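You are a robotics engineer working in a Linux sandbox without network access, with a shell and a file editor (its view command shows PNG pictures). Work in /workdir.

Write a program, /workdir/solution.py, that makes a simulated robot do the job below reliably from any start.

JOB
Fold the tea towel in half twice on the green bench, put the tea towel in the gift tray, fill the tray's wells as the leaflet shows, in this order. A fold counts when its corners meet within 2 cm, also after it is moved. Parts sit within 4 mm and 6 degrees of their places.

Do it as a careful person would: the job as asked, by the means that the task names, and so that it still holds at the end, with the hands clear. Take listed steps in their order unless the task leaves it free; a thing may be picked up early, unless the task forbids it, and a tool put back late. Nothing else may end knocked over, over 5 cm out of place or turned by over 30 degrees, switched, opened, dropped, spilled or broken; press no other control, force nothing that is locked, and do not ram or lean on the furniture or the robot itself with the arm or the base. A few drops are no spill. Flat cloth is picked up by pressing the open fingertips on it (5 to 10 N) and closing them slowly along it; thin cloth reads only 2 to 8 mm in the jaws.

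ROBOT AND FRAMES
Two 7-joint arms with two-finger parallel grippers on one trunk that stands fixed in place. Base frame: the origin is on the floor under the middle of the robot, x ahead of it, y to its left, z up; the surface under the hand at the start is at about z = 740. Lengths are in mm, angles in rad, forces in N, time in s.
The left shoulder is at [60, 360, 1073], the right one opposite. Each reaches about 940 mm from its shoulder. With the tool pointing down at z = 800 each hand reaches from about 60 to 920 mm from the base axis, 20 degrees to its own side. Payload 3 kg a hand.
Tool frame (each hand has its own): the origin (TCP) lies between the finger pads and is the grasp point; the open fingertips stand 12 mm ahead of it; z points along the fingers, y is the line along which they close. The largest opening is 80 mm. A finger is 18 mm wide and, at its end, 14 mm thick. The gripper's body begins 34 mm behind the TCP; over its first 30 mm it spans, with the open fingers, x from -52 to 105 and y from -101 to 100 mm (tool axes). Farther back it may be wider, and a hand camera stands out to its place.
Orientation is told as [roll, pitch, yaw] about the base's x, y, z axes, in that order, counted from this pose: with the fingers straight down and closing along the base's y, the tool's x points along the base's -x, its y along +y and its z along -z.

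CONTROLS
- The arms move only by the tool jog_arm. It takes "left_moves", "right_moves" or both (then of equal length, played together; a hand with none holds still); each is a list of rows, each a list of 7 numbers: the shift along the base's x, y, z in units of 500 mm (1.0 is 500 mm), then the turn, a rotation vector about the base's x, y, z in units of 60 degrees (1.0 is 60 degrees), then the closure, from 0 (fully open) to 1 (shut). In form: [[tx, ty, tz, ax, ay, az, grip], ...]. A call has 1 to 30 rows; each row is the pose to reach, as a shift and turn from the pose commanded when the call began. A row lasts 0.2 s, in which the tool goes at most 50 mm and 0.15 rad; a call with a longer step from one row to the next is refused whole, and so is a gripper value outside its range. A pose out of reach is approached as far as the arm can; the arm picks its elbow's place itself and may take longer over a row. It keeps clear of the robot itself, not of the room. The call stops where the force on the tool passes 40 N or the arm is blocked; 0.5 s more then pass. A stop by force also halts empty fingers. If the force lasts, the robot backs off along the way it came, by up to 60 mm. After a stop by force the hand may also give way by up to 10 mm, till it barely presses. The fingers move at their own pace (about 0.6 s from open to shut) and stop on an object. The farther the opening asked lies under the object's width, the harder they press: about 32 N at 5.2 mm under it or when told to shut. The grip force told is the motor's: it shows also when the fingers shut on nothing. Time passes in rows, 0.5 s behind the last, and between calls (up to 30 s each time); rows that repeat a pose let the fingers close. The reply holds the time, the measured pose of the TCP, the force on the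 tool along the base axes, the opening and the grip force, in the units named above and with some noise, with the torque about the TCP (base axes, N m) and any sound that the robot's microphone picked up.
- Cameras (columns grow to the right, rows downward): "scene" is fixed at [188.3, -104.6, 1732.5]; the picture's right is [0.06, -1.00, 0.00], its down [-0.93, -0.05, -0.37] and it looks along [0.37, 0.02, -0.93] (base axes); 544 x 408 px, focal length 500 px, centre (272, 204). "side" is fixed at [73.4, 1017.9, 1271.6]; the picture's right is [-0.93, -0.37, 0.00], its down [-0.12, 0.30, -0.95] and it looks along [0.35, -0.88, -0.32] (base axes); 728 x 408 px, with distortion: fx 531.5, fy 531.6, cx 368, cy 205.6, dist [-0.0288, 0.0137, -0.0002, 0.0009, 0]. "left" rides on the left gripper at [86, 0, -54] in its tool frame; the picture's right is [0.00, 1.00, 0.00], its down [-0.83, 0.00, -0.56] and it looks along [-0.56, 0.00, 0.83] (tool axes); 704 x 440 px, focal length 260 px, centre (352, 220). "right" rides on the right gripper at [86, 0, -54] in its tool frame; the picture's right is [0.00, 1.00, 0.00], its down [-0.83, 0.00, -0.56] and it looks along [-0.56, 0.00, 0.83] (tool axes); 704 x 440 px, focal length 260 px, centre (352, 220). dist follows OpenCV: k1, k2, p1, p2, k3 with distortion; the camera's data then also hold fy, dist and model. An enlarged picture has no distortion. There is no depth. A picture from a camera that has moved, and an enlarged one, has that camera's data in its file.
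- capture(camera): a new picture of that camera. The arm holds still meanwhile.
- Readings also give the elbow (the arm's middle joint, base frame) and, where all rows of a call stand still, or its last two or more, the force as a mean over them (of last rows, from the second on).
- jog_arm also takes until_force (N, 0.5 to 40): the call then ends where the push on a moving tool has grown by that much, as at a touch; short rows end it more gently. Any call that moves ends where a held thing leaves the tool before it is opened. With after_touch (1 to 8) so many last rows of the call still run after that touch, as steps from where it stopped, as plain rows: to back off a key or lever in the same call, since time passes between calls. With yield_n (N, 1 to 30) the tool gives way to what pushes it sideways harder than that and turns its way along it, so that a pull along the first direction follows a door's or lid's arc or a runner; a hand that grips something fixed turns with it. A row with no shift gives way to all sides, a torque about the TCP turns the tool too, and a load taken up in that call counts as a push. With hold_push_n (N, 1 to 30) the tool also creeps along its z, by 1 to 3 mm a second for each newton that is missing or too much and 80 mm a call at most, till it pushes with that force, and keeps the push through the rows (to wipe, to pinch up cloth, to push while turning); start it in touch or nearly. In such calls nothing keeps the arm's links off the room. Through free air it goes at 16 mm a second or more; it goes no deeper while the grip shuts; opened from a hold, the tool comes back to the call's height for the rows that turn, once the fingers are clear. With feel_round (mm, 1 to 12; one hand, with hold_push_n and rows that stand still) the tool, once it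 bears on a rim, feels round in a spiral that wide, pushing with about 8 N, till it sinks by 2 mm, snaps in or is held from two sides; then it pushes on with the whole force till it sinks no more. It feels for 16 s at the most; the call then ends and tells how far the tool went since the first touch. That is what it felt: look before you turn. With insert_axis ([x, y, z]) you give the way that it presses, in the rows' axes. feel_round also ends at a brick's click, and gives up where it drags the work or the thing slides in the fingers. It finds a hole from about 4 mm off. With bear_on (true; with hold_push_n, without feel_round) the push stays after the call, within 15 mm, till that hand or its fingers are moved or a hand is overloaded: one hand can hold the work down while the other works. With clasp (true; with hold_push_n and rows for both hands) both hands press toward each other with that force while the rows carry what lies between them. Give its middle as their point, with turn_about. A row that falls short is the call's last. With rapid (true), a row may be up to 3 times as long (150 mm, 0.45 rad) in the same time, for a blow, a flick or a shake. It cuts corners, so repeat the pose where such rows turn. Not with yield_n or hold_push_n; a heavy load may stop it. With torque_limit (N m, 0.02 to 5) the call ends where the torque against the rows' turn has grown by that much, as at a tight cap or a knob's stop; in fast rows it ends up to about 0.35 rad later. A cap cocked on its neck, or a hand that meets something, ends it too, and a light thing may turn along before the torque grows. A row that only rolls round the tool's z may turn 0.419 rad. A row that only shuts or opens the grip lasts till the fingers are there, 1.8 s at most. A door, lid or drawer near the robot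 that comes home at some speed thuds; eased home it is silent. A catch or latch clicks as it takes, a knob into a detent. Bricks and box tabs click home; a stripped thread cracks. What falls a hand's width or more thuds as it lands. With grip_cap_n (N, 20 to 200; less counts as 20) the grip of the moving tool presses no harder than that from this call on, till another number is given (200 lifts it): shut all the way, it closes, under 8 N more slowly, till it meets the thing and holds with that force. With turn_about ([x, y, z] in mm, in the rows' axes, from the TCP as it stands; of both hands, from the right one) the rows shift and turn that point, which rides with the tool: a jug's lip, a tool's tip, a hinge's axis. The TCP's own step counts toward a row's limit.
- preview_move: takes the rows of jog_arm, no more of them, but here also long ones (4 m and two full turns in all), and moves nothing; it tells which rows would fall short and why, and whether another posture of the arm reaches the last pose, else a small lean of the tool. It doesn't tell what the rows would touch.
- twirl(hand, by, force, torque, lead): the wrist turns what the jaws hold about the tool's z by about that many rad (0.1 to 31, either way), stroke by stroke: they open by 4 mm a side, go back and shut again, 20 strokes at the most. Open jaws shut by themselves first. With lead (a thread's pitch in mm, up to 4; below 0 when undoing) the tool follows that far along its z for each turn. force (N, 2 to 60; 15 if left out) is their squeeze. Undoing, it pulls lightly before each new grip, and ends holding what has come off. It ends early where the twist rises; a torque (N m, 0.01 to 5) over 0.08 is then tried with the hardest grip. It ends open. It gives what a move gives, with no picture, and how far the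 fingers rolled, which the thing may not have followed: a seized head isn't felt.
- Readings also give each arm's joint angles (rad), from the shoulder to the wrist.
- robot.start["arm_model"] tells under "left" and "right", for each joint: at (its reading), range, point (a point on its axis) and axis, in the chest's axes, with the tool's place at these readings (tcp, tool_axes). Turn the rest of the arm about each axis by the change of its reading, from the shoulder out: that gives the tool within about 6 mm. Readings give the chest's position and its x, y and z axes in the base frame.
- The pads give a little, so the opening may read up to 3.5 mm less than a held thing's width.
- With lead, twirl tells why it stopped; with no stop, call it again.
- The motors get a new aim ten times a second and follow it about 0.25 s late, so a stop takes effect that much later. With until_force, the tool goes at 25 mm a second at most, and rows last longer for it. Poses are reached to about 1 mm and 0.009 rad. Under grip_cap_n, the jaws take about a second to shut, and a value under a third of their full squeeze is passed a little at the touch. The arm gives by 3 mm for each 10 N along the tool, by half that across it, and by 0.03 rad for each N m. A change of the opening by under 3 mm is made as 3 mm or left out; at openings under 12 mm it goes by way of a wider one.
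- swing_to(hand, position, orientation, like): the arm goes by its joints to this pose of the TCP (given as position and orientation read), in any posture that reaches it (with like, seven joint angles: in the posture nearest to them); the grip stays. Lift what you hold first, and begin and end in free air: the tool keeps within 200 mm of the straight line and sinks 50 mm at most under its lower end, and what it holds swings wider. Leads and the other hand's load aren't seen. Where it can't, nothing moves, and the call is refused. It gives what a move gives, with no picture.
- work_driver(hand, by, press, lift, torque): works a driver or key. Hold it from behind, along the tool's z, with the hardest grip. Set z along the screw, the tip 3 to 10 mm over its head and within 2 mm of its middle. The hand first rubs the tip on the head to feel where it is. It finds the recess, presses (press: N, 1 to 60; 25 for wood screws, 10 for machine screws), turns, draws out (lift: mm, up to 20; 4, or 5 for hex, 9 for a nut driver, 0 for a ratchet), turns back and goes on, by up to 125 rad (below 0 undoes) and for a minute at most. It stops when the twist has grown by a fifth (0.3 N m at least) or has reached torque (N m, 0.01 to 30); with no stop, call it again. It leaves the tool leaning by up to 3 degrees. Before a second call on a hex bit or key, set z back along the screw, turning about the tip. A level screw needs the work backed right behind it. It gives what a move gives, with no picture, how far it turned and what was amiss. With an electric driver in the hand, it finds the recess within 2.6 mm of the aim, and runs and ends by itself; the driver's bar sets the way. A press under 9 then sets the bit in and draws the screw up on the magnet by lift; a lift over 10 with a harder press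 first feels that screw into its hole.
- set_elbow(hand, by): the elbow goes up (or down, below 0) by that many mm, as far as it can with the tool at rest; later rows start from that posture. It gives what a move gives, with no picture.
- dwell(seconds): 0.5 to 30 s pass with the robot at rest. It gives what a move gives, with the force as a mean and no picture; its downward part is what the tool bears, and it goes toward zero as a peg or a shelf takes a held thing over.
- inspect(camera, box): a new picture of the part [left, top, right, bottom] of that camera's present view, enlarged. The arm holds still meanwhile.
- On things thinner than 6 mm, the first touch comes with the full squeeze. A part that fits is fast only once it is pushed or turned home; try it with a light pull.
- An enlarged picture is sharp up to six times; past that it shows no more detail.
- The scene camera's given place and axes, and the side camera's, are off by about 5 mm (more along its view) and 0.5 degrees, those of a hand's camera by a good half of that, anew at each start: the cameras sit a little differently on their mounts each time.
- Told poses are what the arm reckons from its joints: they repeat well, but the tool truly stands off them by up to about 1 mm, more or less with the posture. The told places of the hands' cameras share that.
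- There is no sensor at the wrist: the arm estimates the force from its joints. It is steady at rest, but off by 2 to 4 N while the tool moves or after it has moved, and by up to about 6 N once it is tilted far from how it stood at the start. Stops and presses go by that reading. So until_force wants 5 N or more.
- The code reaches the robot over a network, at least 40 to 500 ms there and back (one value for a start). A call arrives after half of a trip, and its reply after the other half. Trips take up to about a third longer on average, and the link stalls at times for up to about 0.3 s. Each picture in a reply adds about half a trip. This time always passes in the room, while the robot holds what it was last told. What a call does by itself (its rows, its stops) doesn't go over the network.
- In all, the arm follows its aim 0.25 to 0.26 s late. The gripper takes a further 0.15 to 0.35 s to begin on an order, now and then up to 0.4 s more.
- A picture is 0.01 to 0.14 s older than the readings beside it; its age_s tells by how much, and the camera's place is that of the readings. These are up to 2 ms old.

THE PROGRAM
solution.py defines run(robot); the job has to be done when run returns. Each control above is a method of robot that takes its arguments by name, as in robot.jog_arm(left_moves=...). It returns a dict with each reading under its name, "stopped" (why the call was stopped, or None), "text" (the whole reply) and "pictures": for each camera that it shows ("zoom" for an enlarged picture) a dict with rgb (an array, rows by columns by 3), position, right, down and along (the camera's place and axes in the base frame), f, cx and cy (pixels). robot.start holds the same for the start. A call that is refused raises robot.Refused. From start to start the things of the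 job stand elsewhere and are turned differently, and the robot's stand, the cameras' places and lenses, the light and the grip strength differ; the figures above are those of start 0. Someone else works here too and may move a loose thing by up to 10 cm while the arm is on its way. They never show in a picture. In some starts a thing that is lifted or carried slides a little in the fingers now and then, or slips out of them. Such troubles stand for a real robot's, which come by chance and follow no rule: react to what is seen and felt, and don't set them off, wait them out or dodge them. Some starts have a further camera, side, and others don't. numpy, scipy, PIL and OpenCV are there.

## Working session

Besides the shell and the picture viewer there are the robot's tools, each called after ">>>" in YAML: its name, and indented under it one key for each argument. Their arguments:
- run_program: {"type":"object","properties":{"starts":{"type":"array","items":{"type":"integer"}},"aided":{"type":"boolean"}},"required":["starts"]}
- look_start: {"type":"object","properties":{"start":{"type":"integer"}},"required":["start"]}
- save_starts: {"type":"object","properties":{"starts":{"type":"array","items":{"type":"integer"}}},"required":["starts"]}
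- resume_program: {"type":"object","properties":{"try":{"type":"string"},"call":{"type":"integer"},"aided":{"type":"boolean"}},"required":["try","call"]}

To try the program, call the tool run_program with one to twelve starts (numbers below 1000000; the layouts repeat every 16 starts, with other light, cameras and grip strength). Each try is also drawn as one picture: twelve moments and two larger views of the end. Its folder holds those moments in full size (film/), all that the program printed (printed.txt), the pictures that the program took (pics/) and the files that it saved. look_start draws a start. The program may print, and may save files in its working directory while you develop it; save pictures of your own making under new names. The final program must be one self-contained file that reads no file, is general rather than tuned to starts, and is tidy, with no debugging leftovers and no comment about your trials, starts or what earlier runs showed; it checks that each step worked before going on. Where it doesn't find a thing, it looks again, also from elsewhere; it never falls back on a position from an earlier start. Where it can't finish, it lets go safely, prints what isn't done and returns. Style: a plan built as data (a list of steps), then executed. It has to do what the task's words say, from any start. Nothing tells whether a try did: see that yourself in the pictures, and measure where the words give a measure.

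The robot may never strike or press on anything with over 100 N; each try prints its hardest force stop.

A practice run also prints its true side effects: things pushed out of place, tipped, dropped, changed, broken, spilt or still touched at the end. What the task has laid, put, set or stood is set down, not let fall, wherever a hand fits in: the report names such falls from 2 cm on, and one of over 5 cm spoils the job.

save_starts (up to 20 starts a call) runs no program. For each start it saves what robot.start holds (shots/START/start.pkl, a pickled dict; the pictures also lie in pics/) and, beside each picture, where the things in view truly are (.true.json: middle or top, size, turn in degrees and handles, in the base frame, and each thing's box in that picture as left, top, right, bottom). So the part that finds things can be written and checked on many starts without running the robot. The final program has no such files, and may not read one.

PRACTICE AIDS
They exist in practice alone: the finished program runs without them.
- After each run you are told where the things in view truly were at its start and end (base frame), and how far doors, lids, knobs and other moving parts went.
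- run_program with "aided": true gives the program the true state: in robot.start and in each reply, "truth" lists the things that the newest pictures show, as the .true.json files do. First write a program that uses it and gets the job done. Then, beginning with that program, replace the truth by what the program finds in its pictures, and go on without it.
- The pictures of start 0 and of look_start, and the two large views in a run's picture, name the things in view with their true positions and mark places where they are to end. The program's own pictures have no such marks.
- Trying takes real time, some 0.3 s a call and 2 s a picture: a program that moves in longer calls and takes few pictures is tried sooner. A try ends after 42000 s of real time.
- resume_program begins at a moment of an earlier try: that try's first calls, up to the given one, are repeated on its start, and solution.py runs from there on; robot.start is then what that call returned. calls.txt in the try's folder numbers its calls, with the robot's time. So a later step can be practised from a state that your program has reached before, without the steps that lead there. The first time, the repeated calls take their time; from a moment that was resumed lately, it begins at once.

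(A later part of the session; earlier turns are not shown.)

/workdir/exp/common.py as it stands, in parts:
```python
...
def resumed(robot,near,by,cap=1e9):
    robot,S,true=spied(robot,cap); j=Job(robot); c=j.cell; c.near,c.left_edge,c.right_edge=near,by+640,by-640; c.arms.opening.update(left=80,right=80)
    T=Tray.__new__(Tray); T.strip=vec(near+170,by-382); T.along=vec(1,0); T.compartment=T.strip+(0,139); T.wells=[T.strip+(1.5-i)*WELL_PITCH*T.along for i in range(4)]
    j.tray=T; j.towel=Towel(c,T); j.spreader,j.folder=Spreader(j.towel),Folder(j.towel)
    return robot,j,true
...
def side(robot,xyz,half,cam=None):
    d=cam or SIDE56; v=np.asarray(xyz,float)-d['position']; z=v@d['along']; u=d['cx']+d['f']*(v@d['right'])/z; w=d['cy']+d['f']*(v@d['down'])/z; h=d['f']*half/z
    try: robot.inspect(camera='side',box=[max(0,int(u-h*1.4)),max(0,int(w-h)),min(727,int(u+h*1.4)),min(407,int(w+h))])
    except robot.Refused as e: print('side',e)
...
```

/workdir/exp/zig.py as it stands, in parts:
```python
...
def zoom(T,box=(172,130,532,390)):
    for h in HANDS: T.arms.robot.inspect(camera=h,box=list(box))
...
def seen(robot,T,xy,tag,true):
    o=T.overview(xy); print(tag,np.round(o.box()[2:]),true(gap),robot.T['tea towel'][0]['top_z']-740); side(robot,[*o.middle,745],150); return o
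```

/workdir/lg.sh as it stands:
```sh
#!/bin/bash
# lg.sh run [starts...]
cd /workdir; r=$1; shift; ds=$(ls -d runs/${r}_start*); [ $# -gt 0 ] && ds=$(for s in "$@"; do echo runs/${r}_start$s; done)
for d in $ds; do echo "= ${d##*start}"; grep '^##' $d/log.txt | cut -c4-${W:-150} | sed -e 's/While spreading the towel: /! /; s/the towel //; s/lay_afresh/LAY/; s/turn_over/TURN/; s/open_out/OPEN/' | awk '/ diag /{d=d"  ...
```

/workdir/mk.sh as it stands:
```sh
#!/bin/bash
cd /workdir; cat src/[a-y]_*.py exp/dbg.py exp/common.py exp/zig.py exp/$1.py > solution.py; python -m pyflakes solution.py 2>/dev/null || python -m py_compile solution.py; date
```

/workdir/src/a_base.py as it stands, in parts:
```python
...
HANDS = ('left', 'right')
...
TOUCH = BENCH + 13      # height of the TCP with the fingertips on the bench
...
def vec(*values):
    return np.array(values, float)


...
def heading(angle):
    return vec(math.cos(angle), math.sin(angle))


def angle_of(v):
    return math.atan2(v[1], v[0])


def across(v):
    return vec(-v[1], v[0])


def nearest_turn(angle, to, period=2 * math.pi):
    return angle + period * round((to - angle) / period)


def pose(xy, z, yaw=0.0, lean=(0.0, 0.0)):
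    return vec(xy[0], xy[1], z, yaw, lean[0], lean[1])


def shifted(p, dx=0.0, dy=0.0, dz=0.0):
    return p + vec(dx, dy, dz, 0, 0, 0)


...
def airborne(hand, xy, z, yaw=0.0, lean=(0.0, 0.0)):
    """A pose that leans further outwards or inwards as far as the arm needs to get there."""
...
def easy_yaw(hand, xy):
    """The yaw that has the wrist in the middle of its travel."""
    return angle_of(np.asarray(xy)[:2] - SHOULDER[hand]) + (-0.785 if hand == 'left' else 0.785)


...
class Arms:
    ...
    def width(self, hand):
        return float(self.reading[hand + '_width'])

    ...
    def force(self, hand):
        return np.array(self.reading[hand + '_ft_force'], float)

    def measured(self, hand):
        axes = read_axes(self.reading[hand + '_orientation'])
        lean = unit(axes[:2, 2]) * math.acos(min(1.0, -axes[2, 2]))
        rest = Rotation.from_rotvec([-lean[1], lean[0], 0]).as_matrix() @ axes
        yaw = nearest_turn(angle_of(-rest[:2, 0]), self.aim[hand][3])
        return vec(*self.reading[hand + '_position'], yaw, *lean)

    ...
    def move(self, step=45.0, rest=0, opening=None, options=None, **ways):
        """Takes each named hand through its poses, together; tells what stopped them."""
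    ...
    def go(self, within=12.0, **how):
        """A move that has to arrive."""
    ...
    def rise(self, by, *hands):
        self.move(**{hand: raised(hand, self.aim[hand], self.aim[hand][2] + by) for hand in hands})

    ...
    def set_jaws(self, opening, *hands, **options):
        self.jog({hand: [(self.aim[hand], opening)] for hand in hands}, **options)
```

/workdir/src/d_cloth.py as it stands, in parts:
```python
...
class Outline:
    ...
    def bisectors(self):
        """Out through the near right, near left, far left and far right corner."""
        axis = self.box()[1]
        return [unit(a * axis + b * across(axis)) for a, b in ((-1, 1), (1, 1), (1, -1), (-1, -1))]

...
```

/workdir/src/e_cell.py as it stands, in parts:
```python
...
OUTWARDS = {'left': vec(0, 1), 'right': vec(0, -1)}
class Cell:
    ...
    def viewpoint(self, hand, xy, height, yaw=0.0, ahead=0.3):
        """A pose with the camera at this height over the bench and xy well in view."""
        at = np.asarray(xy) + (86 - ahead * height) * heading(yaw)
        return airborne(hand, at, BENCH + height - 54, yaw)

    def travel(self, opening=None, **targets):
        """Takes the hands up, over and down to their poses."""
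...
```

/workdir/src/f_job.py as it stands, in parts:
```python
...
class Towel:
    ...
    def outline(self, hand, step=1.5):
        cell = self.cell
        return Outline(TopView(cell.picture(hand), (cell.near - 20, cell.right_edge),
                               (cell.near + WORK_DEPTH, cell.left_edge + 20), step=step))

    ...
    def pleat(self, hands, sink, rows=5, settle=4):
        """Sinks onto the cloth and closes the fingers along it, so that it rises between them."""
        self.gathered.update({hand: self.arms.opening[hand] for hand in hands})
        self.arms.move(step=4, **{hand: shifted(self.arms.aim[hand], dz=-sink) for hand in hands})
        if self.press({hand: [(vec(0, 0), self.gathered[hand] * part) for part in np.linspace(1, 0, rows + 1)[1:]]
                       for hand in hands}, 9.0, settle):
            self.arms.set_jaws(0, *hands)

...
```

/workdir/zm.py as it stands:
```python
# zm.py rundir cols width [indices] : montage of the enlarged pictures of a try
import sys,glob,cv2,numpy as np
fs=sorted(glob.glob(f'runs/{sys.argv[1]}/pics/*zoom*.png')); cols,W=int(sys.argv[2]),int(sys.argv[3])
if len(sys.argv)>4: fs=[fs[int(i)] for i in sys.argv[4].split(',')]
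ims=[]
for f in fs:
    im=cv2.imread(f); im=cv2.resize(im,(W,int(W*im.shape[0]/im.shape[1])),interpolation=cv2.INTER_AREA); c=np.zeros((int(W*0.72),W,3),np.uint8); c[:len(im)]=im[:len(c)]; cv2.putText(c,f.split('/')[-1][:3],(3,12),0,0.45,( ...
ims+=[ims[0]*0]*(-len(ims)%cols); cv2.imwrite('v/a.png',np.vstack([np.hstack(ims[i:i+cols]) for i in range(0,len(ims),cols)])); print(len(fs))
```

```bash
cd /workdir; W=270 ./lg.sh 076; python zm.py 076_start56 5 300
```

```text
= 56
#3   before [[415,30,1],[416,24,13],[-37,27,2],[-36,27,5]] top 13
#6   pleated [[401,2,1],[366,50,14],[-16,28,21],[-10,24,5]] top 42 g[46,46] p[2.7,2.3]
#7   hanging [[11,-5,16],[27,45,44],[-16,29,433],[-11,18,410]] top 450
#10   landed [[-156,-2,3],[-131,56,1],[-16,30,292],[-11,18,270]] top 310
#11   back [[-110,-2,3],[-86,56,1],[-16,30,57],[-11,19,34]] top 75
#13  target [14. 29.] -0.075
#14   down [[-77,23,1],[-68,29,1],[-13,31,11],[-17,19,3]] top 34
#17   done [[-68,16,1],[-41,32,1],[-4,31,5],[-32,13,5]] top 26
#20 F1 [336. 245.] GAPS 36 37 [36,0,4] [37,-4,4] 26.0
#23   before [[-47,25,1],[269,18,1],[270,-19,6],[-42,-11,4]] top 22
#26   pleated [[-11,25,7],[241,19,1],[237,-15,6],[-57,-32,6]] top 45 g[70,70] p[3.0,4.9]
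#27   hanging [[-11,24,262],[-18,19,36],[8,-24,29],[-24,-39,234]] top 300
#30   landed [[-8,25,120],[-147,9,12],[-128,-10,1],[-32,-32,96]] top 153
#31   back [[-10,25,39],[-123,8,12],[-104,-11,1],[-12,-36,5]] top 69
#33  target [-5.  23.5] 0.0
#34   down [[8,22,1],[-96,5,12],[-80,-14,1],[11,-38,3]] top 38
#37   done [[46,14,2],[-57,22,12],[-49,-4,1],[30,-45,3]] top 35
#41 F2 [265. 190.] GAP 111 [[0,-42,1],[-17,54,2],[42,38,3],[-26,-50,12]] 35.0
10
```

View /workdir/v/a.png

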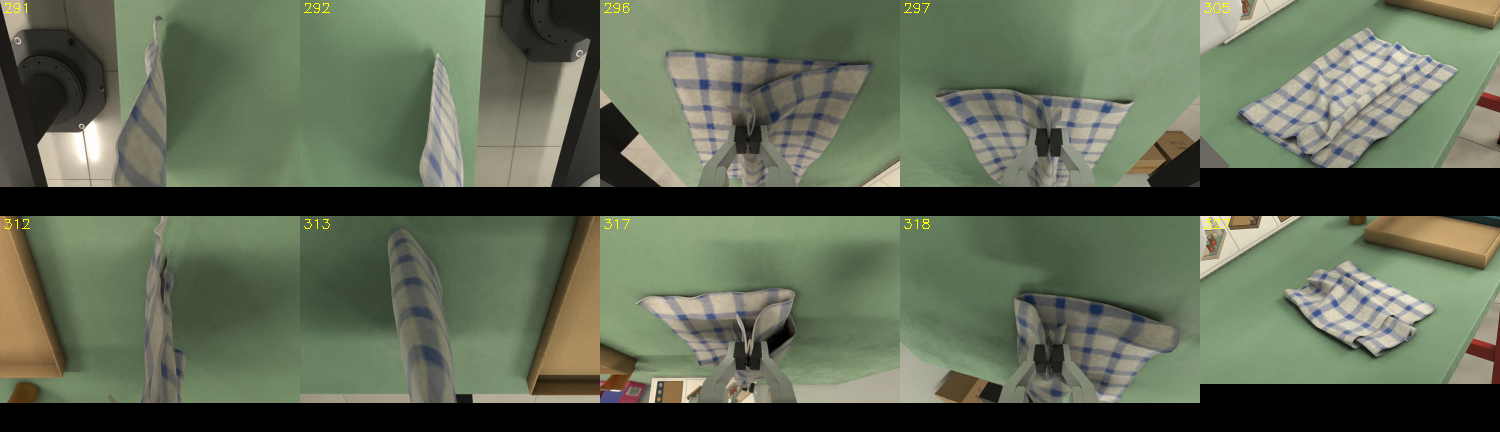

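```bash
cd /workdir && cat >> exp/zig.py <<'E'
def gather(T, tips, d=24, opening=66, lean=0.0, press=False, flipcam={}):
    """tips: hand -> (xy, outwards); the camera is on the tip's side"""
    A=T.arms; st={}
    for h,(tip,out) in tips.items():
        yaw=nearest_turn(angle_of(out if h in flipcam else -out),easy_yaw(h,tip)); st[h]=pose(tip-d*out,TOUCH+5+7*lean,yaw,-out*lean); A.opening[h]=opening
    T.cell.travel(**st)
    if press: T.pleat(list(tips),4)
    else:
        A.move(step=2,rest=1,**{h:shifted(st[h],dz=-4) for h in tips}); print(' F',[A.force(h)[2] for h in tips]); A.set_jaws(0,*tips)
    print(' widths',[A.width(h) for h in tips])
def tiprel(robot,T,idx,tag):
    out=[]
    for h,i in idx.items():
        p=T.arms.measured(h); v=robot.cor[i]-p[:3]; out.append([round(v[:2]@-heading(p[3])),round(v[:2]@across(heading(p[3]))),round(robot.cor[i][2]-740)])
    print(' ',tag,out)
def closeups(robot,T,places,yaws=None):
    T.cell.travel(**{h:T.cell.viewpoint(h,xy,150,(yaws or {}).get(h,0),0.67) for h,xy in places.items()})
    for h in places: robot.inspect(camera=h,box=[212,120,492,320])
E
cat > exp/x7.py <<'E'
def run(robot):
    robot,j,true=resumed(robot,380,0); T=j.towel; c=j.cell; A=c.arms
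    try:
        o=T.outline('right'); C=robot.cor[:,:2].copy(); b=o.bisectors(); ix=[int(np.argmax(C@v)) for v in b]
        idx={'right':ix[0],'left':ix[1]}; to={'right':3,'left':2}; fr={'right':0,'left':1}
        gather(T,{h:(C[idx[h]],b[fr[h]]) for h in HANDS}); tiprel(robot,T,idx,'pinched'); zoom(T,(232,230,472,400))
        ways={}
        for h in HANDS:
            s=A.aim[h]; e=C[ix[to[h]]]-22*b[to[h]]; dy=nearest_turn(angle_of(b[to[h]])-angle_of(b[fr[h]]),0)
            ways[h]=[airborne(h,s[:2]+(e-s[:2])*f-OUTWARDS[h]*k,TOUCH+z,s[3]+dy*g) for f,z,g,k in ((0.1,30,0,4),(0.42,115,0.4,10),(0.58,115,0.6,10),(0.88,40,1,4),(1,8,1,0))]
        A.go(step=30,**{h:w[:3] for h,w in ways.items()}); tiprel(robot,T,idx,'up'); side(robot,[600,250,800],200)
        A.go(step=30,rest=2,**{h:w[3:] for h,w in ways.items()}); tiprel(robot,T,idx,'down'); print(true(gap)); zoom(T,(232,230,472,400))
        A.set_jaws(40,*HANDS); A.rise(40,*HANDS); print(true(gap),(robot.cor[:,:2]-C)[[ix[2],ix[3]]].round().tolist())
        closeups(robot,T,{h:C[ix[to[h]]]-30*b[to[h]] for h in HANDS})
        seen(robot,T,vec(c.near+260,250),'F1',true)
    except Exception: print('CRASH',traceback.format_exc()[-240:])
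E
./mk.sh x7
```

```text
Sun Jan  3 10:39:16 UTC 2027
```

>>> resume_program:
  try: "073_start56"
  call: 236
  aided: true

```text
start 56: the program ran to its end; ended at 592 s after 19 calls; force stops 0; side effects: none; picture: runs/077_start56/film.png
truly, at the start (base frame, mm): tea towel middle [589.0, 253.0, 759.0], its own corners [[551.0, 177.0, 741.0], [627.0, 156.0, 741.0], [574.0, 331.0, 741.0], [508.0, 360.0, 741.0]], 26% lying open; green bench top [745.0, 0.0, 740.0], turned 90.0 degrees; gift tray top [550.0, -243.0, 744.0], turned 90.0 degrees; copper cup middle [661.0, -60.0, 770.0], turned 137.0 degrees; copper cup middle [758.0, -225.0, 770.0], turned -139.0 degrees; tea tin middle [805.0, -10.0, 775.0], turned 116.0 degrees; pocket flask middle [778.0, -418.0, 820.0], turned 134.0 degrees; gift tray middle [550.0, -280.0, 757.0], turned -90.0 degrees; gift leaflet middle [988.0, -21.0, 873.0], turned -88.0 degrees
truly, at the end (base frame, mm): tea towel middle [687.0, 268.0, 744.0], its own corners [[733.0, 499.0, 741.0], [719.0, 483.0, 756.0], [748.0, 48.0, 748.0], [763.0, 48.0, 745.0]], 44% lying open; green bench top [745.0, 0.0, 740.0], turned 90.0 degrees; gift tray top [550.0, -243.0, 744.0], turned 90.0 degrees; copper cup middle [560.0, -566.0, 770.0], turned 139.0 degrees; copper cup middle [758.0, -225.0, 770.0], turned -139.0 degrees; tea tin middle [650.0, -567.0, 775.0], turned 118.0 degrees; pocket flask middle [440.0, -567.0, 820.0], turned 133.0 degrees
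```

```bash
cd /workdir; W=270 ./lg.sh 077; python zm.py 077_start56 4 380
```

```text
= 56
#3  F [np.float64(2.6), np.float64(1.9)]
#4  widths [2.3, 2.7]
#4   pinched [[13, 0, 12], [11, -12, 1]]
#7   up [[11, 0, 126], [6, -15, 110]]
#9   down [[11, 0, 20], [-1, -15, 8]]
#9 GAPS 18 23 [-20,1,11] [-11,-12,7]
#13 GAPS 15 26 [-15,0,3] [-14,-16,15] [[-18.0, 9.0], [13.0, 8.0]]
#18 F1 [472. 161.] GAPS 15 26 [-15,0,3] [-14,-16,15] 25.0
8
```

View /workdir/v/a.png

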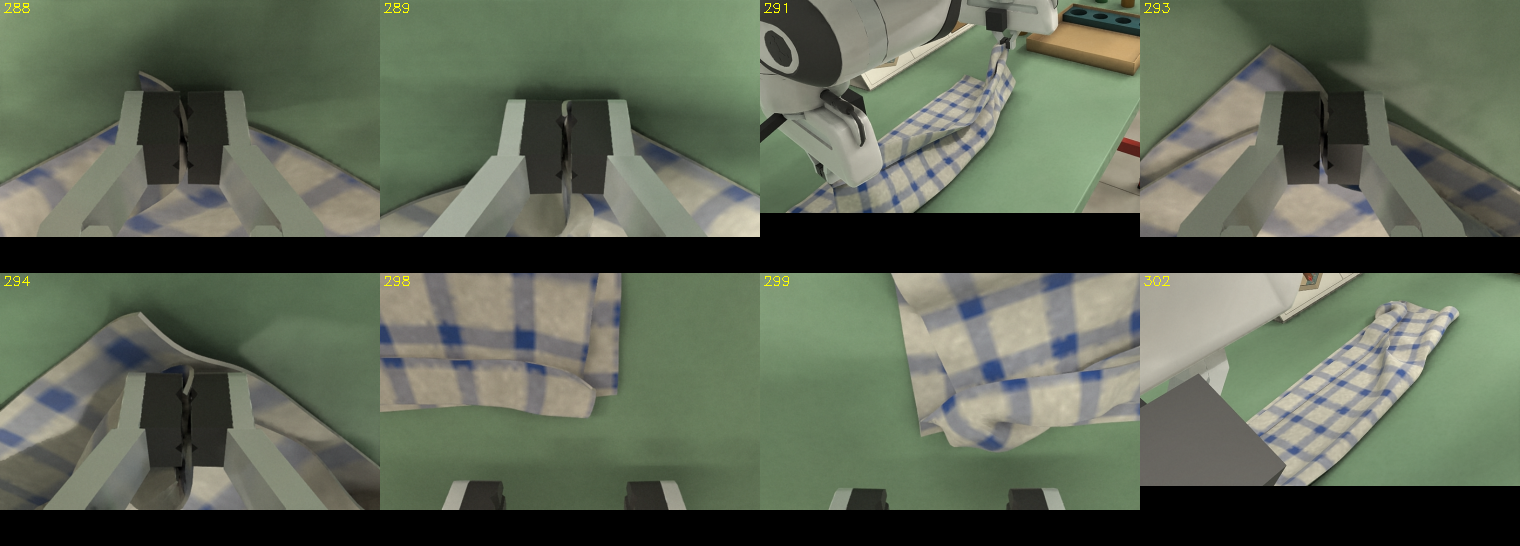

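```bash
cd /workdir && wc -l src/* exp/common.py exp/dbg.py exp/zig.py && cat src/a_base.py src/b_see.py
```

```text
  225 src/a_base.py
  141 src/b_see.py
  115 src/c_parts.py
  117 src/d_cloth.py
   56 src/e_cell.py
  458 src/f_job.py
   60 src/g_fold.py
  218 src/h_pack.py
  119 src/i_plan.py
   72 exp/common.py
   30 exp/dbg.py
   51 exp/zig.py
 1662 total
"""Fold the tea towel twice, lay it in the gift tray and fill the tray's wells.

Lengths are in mm and angles in rad, in the base frame.  A pose is the vector
[x, y, z, yaw, lean_x, lean_y]: the hand is turned by yaw about the vertical
and its fingers then swing from straight down towards (lean_x, lean_y).
"""
import contextlib
import functools
import itertools
import math
from collections import Counter, namedtuple

import cv2
import numpy as np
from scipy import ndimage, optimize, signal, sparse
from scipy.sparse.csgraph import dijkstra
from scipy.spatial.transform import Rotation

HANDS = ('left', 'right')
SHOULDER = {'left': np.array([60.0, 360.0]), 'right': np.array([60.0, -360.0])}
BENCH = 740.0           # height of the bench top
TOUCH = BENCH + 13      # height of the TCP with the fingertips on the bench
REACH = 765.0           # from the shoulder, fingers straight down on the bench
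WRIST_TRAVEL = 2.65     # to either side of its middle
FINGERS_DOWN = np.diag([-1.0, 1.0, -1.0])


class Trouble(Exception):
    """A step did not have the effect that it should have."""


# ---------------------------------------------------------------- geometry

def vec(*values):
    return np.array(values, float)


def norm(v):
    return float(np.linalg.norm(v))


def unit(v):
    return np.asarray(v, float) / max(norm(v), 1e-9)


def heading(angle):
    return vec(math.cos(angle), math.sin(angle))


def angle_of(v):
    return math.atan2(v[1], v[0])


def across(v):
    return vec(-v[1], v[0])


def nearest_turn(angle, to, period=2 * math.pi):
    return angle + period * round((to - angle) / period)


def pose(xy, z, yaw=0.0, lean=(0.0, 0.0)):
    return vec(xy[0], xy[1], z, yaw, lean[0], lean[1])


def shifted(p, dx=0.0, dy=0.0, dz=0.0):
    return p + vec(dx, dy, dz, 0, 0, 0)


def at_height(p, z):
    return shifted(p, dz=z - p[2])


def tool_axes(p):
    turn = Rotation.from_rotvec([p[5], -p[4], 0]) * Rotation.from_rotvec([0, 0, p[3]])
    return turn.as_matrix() @ FINGERS_DOWN


def read_axes(orientation):
    return Rotation.from_euler('xyz', orientation).as_matrix() @ FINGERS_DOWN


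def reach_limits(z):
    """How near to and far from its shoulder a hand gets at this height, fingers straight down."""
    return (np.interp(z, [760, 830, 980, 1100], [250, 325, 325, 200]),
            np.interp(z, [900, 1100, 1250, 1350], [REACH, 735, 665, 595]))


def within_reach(hand, p):
    out = p[:2] - SHOULDER[hand]
    nearest, farthest = reach_limits(p[2])
    return nearest - 25 < norm(out) - 170 * p[4:] @ unit(out) < farthest + 5


def airborne(hand, xy, z, yaw=0.0, lean=(0.0, 0.0)):
    """A pose that leans further outwards or inwards as far as the arm needs to get there."""
    out = np.asarray(xy, float) - SHOULDER[hand]
    wrist = norm(out) - 200 * unit(out) @ lean
    more = np.clip((wrist - np.clip(wrist, *reach_limits(z))) / 200, -0.5, 0.7)
    most = np.interp(norm(out), [290, 560, 800], [0.05, 0.42, 1.2]) + max(0.0, z - 770) / 600
    return pose(xy, z, yaw, lean + unit(out) * min(more, most - unit(out) @ lean))


def raised(hand, p, z):
    return airborne(hand, p[:2], z, p[3], p[4:])


def easy_yaw(hand, xy):
    """The yaw that has the wrist in the middle of its travel."""
    return angle_of(np.asarray(xy)[:2] - SHOULDER[hand]) + (-0.785 if hand == 'left' else 0.785)


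# ---------------------------------------------------------------- the robot

def rows_for(change, step):
    """How many rows a change of pose takes."""
    return math.ceil(max(norm(change[:3]) / step, (abs(change[3]) + norm(change[4:])) / 0.14, 1) - 1e-6)


class Arms:
    """Moves the hands along poses and keeps their latest readings."""

    def __init__(self, robot):
        self.robot = robot
        self.reading = dict(robot.start)
        self.aim = {hand: pose((0, 0), 0) for hand in HANDS}
        self.aim = {hand: self.measured(hand) for hand in HANDS}
        self.opening = {hand: 80.0 if self.width(hand) > 40 else 0.0 for hand in HANDS}

    def width(self, hand):
        return float(self.reading[hand + '_width'])

    def holds(self, hand):
        return self.opening[hand] == 0 and self.width(hand) > 0.6

    def force(self, hand):
        return np.array(self.reading[hand + '_ft_force'], float)

    def measured(self, hand):
        axes = read_axes(self.reading[hand + '_orientation'])
        lean = unit(axes[:2, 2]) * math.acos(min(1.0, -axes[2, 2]))
        rest = Rotation.from_rotvec([-lean[1], lean[0], 0]).as_matrix() @ axes
        yaw = nearest_turn(angle_of(-rest[:2, 0]), self.aim[hand][3])
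        return vec(*self.reading[hand + '_position'], yaw, *lean)

    def jog(self, steps, **options):
        """One call: steps maps a hand to its rows, each a pose and an opening."""
        moves = {}
        for hand, rows in steps.items():
            start = self.aim[hand]
            back = tool_axes(start).T
            moves[hand + '_moves'] = [
                [*map(float, (p[:3] - start[:3]) / 500),
                 *map(float, Rotation.from_matrix(tool_axes(p) @ back).as_rotvec() / (math.pi / 3)),
                 float(np.clip(1 - opening / 80, 0, 1))]
                for p, opening in rows]
        reply = self.robot.jog_arm(**moves, **options)
        self.reading.update(reply)
        cut_short = reply['stopped'] or 'hold_push_n' in options or 'out of reach' in reply['text']
        for hand, rows in steps.items():
            self.aim[hand], self.opening[hand] = rows[-1][0].copy(), rows[-1][1]
            here = self.measured(hand)
            if 'hold_push_n' in options:
                self.aim[hand] = shifted(here, dz=-0.3 * max(0.0, self.force(hand)[2]))
            elif cut_short or norm(here[:3] - self.aim[hand][:3]) > 8:
                self.aim[hand] = here
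        return reply['stopped']

    def move(self, step=45.0, rest=0, opening=None, options=None, **ways):
        """Takes each named hand through its poses, together; tells what stopped them."""
        ways = {hand: [self.aim[hand], *np.atleast_2d(way)] for hand, way in ways.items()}
        rows = {hand: [] for hand in ways}
        for leg in range(1, len(next(iter(ways.values())))):
            spans = [way[leg] - way[leg - 1] for way in ways.values()]
            count = max(rows_for(span, step) for span in spans)
            for hand, span in zip(ways, spans):
                rows[hand] += [ways[hand][leg - 1] + span * (i + 1) / count for i in range(count)]
        for hand in rows:
            width = self.opening[hand] if opening is None else opening
            rows[hand] = [(p, width) for p in rows[hand] + rows[hand][-1:] * rest]
        while any(rows.values()):
            count = min(30, *(self.rows_in_one_call(hand, rows[hand]) for hand in rows))
            stopped = self.jog({hand: rows[hand][:count] for hand in rows}, **(options or {}))
            if stopped:
                return stopped
            rows = {hand: rows[hand][count:] for hand in rows}
            if any(left and rows_for(left[0][0] - self.aim[hand], 49) > 1 for hand, left in rows.items()):
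                return 'out of reach'
        return None

    def rows_in_one_call(self, hand, rows):
        turned = [abs(p[3] - self.aim[hand][3]) > 2.6 for p, _ in rows]
        return turned.index(True) if any(turned) else len(rows)

    def go(self, within=12.0, **how):
        """A move that has to arrive."""
        stopped = self.move(**how)
        for hand in HANDS:
            if hand in how:
                miss = norm(self.measured(hand)[:3] - np.atleast_2d(how[hand])[-1][:3])
                if miss > within:
                    raise Trouble(f'the {hand} hand stayed {miss:.0f} mm short: {stopped}')

    def rise(self, by, *hands):
        self.move(**{hand: raised(hand, self.aim[hand], self.aim[hand][2] + by) for hand in hands})

    def swing(self, hand, target):
        """Goes by the joints to a pose in free air, into the posture with the elbow straight up."""
        orientation = Rotation.from_matrix(tool_axes(target) @ FINGERS_DOWN).as_euler('xyz')
        mirror, bearing = -1 if hand == 'left' else 1, angle_of(target[:2] - SHOULDER[hand])
        with contextlib.suppress(self.robot.Refused):
            self.reading.update(self.robot.swing_to(
                hand=hand, position=target[:3].tolist(), orientation=orientation.tolist(),
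                like=[mirror * bearing, -0.2, 0, 2.2, 0, 1.1, float(mirror * (bearing - target[3]))]))
            self.aim[hand] = target.copy()
            self.aim[hand] = self.measured(hand)

    def untwist(self, *hands):
        """Brings back elbows that have wandered round to the side; the hands have to be in free air."""
        for hand in hands:
            if abs(self.reading[hand + '_joint angles'][2]) > 0.6:
                self.swing(hand, self.aim[hand])

    def set_jaws(self, opening, *hands, **options):
        self.jog({hand: [(self.aim[hand], opening)] for hand in hands}, **options)


# ---------------------------------------------------------------- pictures

class Picture:
    """A hand camera's picture, with colours measured against the bench's green."""

    def __init__(self, data, opening=80.0, cast=None, mount=np.zeros(6)):
        self.told = np.array([data[key] for key in ('position', 'right', 'down', 'along')], float)
        self.remount(mount)
        self.f, self.centre = float(data['f']), vec(data['cx'], data['cy'])
        self.rgb = np.asarray(data['rgb'])[..., :3]
        red, green, blue = np.log(cv2.GaussianBlur(self.rgb.astype(np.float32), (0, 0), 0.7) + 5).T
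        self.colours = np.stack([(red + green + blue) / 3, green - (red + blue) / 2, blue - red]).T.copy()
        bench = (np.abs(self.colours[..., 1] - 0.21) < 0.08) & (np.abs(self.colours[..., 2] + 0.05) < 0.25)
        if cast is None or bench.mean() > 0.15:
            cast = np.median(self.colours[bench], axis=0) - vec(0, 0.21, 0) if bench.any() else vec(4.6, 0, 0)
        self.cast = cast
        self.colours -= cast.astype(np.float32)
        rows, columns = np.indices(self.rgb.shape[:2])
        side, low = np.abs(columns - self.centre[0]) / self.f, (rows - self.centre[1]) / self.f
        fingers = (low > 0.27) & (side > opening / 200 - 0.04) & (side < opening / 200 + 0.8 * low)
        self.clear = (~fingers & (low < 0.78)).astype(np.float32)

    def remount(self, mount):
        """Corrects the camera's told place by a shift and a turn in its own axes."""
        self.position = self.told[0] + mount[:3] @ self.told[1:]
        self.axes = Rotation.from_rotvec(mount[3:]).as_matrix() @ self.told[1:]

    def pixels(self, points):
        seen = (np.asarray(points, float) - self.position) @ self.axes.T
        return self.centre + self.f * seen[..., :2] / np.maximum(seen[..., 2:], 1e-3)

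    def on_level(self, pixels, z):
        rays = (np.asarray(pixels, float) - self.centre) / self.f @ self.axes[:2] + self.axes[2]
        return (self.position + rays * (z - self.position[2]) / rays[..., 2:])[..., :2]

    def sample(self, xy, z):
        """Lightness, greenness, blueness and visibility at a 2-d array of places."""
        points = np.concatenate([xy, np.broadcast_to(z, xy.shape[:-1])[..., None]], axis=-1)
        at = np.clip(self.pixels(points) - 0.5, -9999, 9999).astype(np.float32)
        colours = cv2.remap(self.colours, at, None, cv2.INTER_LINEAR)
        return (*colours.transpose(2, 0, 1), cv2.remap(self.clear, at, None, cv2.INTER_LINEAR) > 0.99)


class TopView:
    """A picture redrawn as seen from straight above, on one level."""

    def __init__(self, picture, low, high, z=BENCH + 2, step=2.0):
        self.low, self.step = np.asarray(low, float), step
        self.xy = np.stack(np.meshgrid(np.arange(low[0], high[0], step),
                                       np.arange(low[1], high[1], step), indexing='ij'), axis=-1)
        self.light, self.green, self.blue, self.seen = picture.sample(self.xy, z)

    def disc(self, radius):
        size = 2 * max(1, round(radius / self.step)) + 1
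        return cv2.getStructuringElement(cv2.MORPH_ELLIPSE, (size, size))

    def grow(self, mask, by):
        change = cv2.dilate if by > 0 else cv2.erode
        return change(mask.astype(np.uint8), self.disc(abs(by))) > 0

    def at(self, layer, xy):
        index = np.round((np.asarray(xy) - self.low) / self.step).astype(int)
        index = np.clip(index, 0, np.array(layer.shape) - 1)
        return layer[index[..., 0], index[..., 1]]

    def highest(self, layer, radius):
        return cv2.dilate(layer, self.disc(radius))

    def easiest_track(self, toil, start, end):
        """The places along the way from start to end over which the least toil adds up."""
        index = np.arange(toil.size).reshape(toil.shape)
        places = self.xy.reshape(-1, 2)
        here = np.repeat(index[:-1, 1:-1].ravel(), 4)
        there = here + np.resize([1, toil.shape[1] - 1, toil.shape[1], toil.shape[1] + 1], len(here))
        costs = np.linalg.norm(places[here] - places[there], axis=1) * (toil.flat[here] + toil.flat[there])
        _, onwards = dijkstra(sparse.csr_matrix((costs, (here, there)), shape=(toil.size, toil.size)),
                              directed=False, indices=self.at(index, end), return_predecessors=True)
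        track = [self.at(index, start)]
        while onwards[track[-1]] >= 0:
            track.append(onwards[track[-1]])
        return np.array([start, *ndimage.gaussian_filter1d(places[track], 2, axis=0)[1:-1], end])

    def bench(self):
        return self.seen & (np.abs(self.green - 0.21) < 0.09) & (np.abs(self.blue) < 0.2)

    def circles(self, radius):
        """How much of a circle's edge shows around each place: 1 for all the way round."""
        edges = sum((ndimage.sobel(layer, 0) + 1j * ndimage.sobel(layer, 1)) ** 2
                    for layer in (self.light, 2 * self.green, self.blue)) / (8 * self.step) ** 2
        edges *= self.seen / (np.abs(edges) + 0.02 ** 2)
        steps = np.arange(-round(radius / self.step) - 3, round(radius / self.step) + 4) * self.step
        offsets = steps[:, None] + 1j * steps
        ring = np.exp(-((np.abs(offsets) - radius) / self.step) ** 2)
        return signal.fftconvolve(edges, ring / ring.sum() * np.exp(-2j * np.angle(offsets)), 'same').real

    def share(self, mask, radius):
        """The part of a disc around each place that the mask covers."""
        disc = self.disc(radius).astype(np.float32)
        return cv2.filter2D(mask.astype(np.float32), -1, disc / disc.sum())

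    def towel(self):
        """The largest patch that is not green and is crossed by blue stripes."""
        plain = self.seen & (self.green < 0.105) & (self.blue > -0.4)
        white = ndimage.minimum_filter(np.where(plain, self.blue, 9), round(30 / self.step))
        stripes = plain & (self.blue > 0.06) & (self.blue > white + 0.14) & (white < 0.08)
        stripes = self.grow(self.grow(stripes, -1), 1)
        woven = self.grow(self.grow(stripes, 32), -8)
        patches, count = ndimage.label(self.grow(self.grow(plain & woven, -2), 2))
        if not count:
            return patches > 0
        best = np.argmax(ndimage.sum(stripes, patches, range(1, count + 1))) + 1
        return ndimage.binary_fill_holes(self.grow(self.grow(patches == best, 4), -4))


def find_bench(pictures):
    """The x of the bench's near edge and the y of its left and right edges."""
    views = [TopView(p, (100, -1000), (1000, 1000), BENCH, 4.0) for p in pictures]
    patches, count = ndimage.label(views[0].grow(np.any([v.bench() for v in views], axis=0), -4))
    if not count:
        raise Trouble('the green bench is not in view')
    top = patches == np.argmax(np.bincount(patches.ravel())[1:]) + 1
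    x, y = views[0].xy[:, 0, 0], views[0].xy[0, :, 1]
    near = np.median(x[top.argmax(axis=0)][top.any(axis=0)]) + 8
    front = top[(x > near + 20) & (x < near + 250)]
    return near, np.median(y[::-1][front[:, ::-1].argmax(axis=1)]) - 4, np.median(y[front.argmax(axis=1)]) + 2


def find_mount(sightings, z):
    """The camera's correction that makes all sightings (picture, pixel) of each mark agree."""
    def misfit(mount):
        gaps = [mount / np.repeat([8.0, 0.015], 3)]
        for mark in sightings:
            for picture, _ in mark:
                picture.remount(mount)
            places = np.array([picture.on_level(pixel, z) for picture, pixel in mark])
            gaps.append((places - places.mean(axis=0)).ravel())
        return np.concatenate(gaps)

    return optimize.least_squares(misfit, np.zeros(6), x_scale=np.repeat([1, 0.002], 3), loss='soft_l1').x
```

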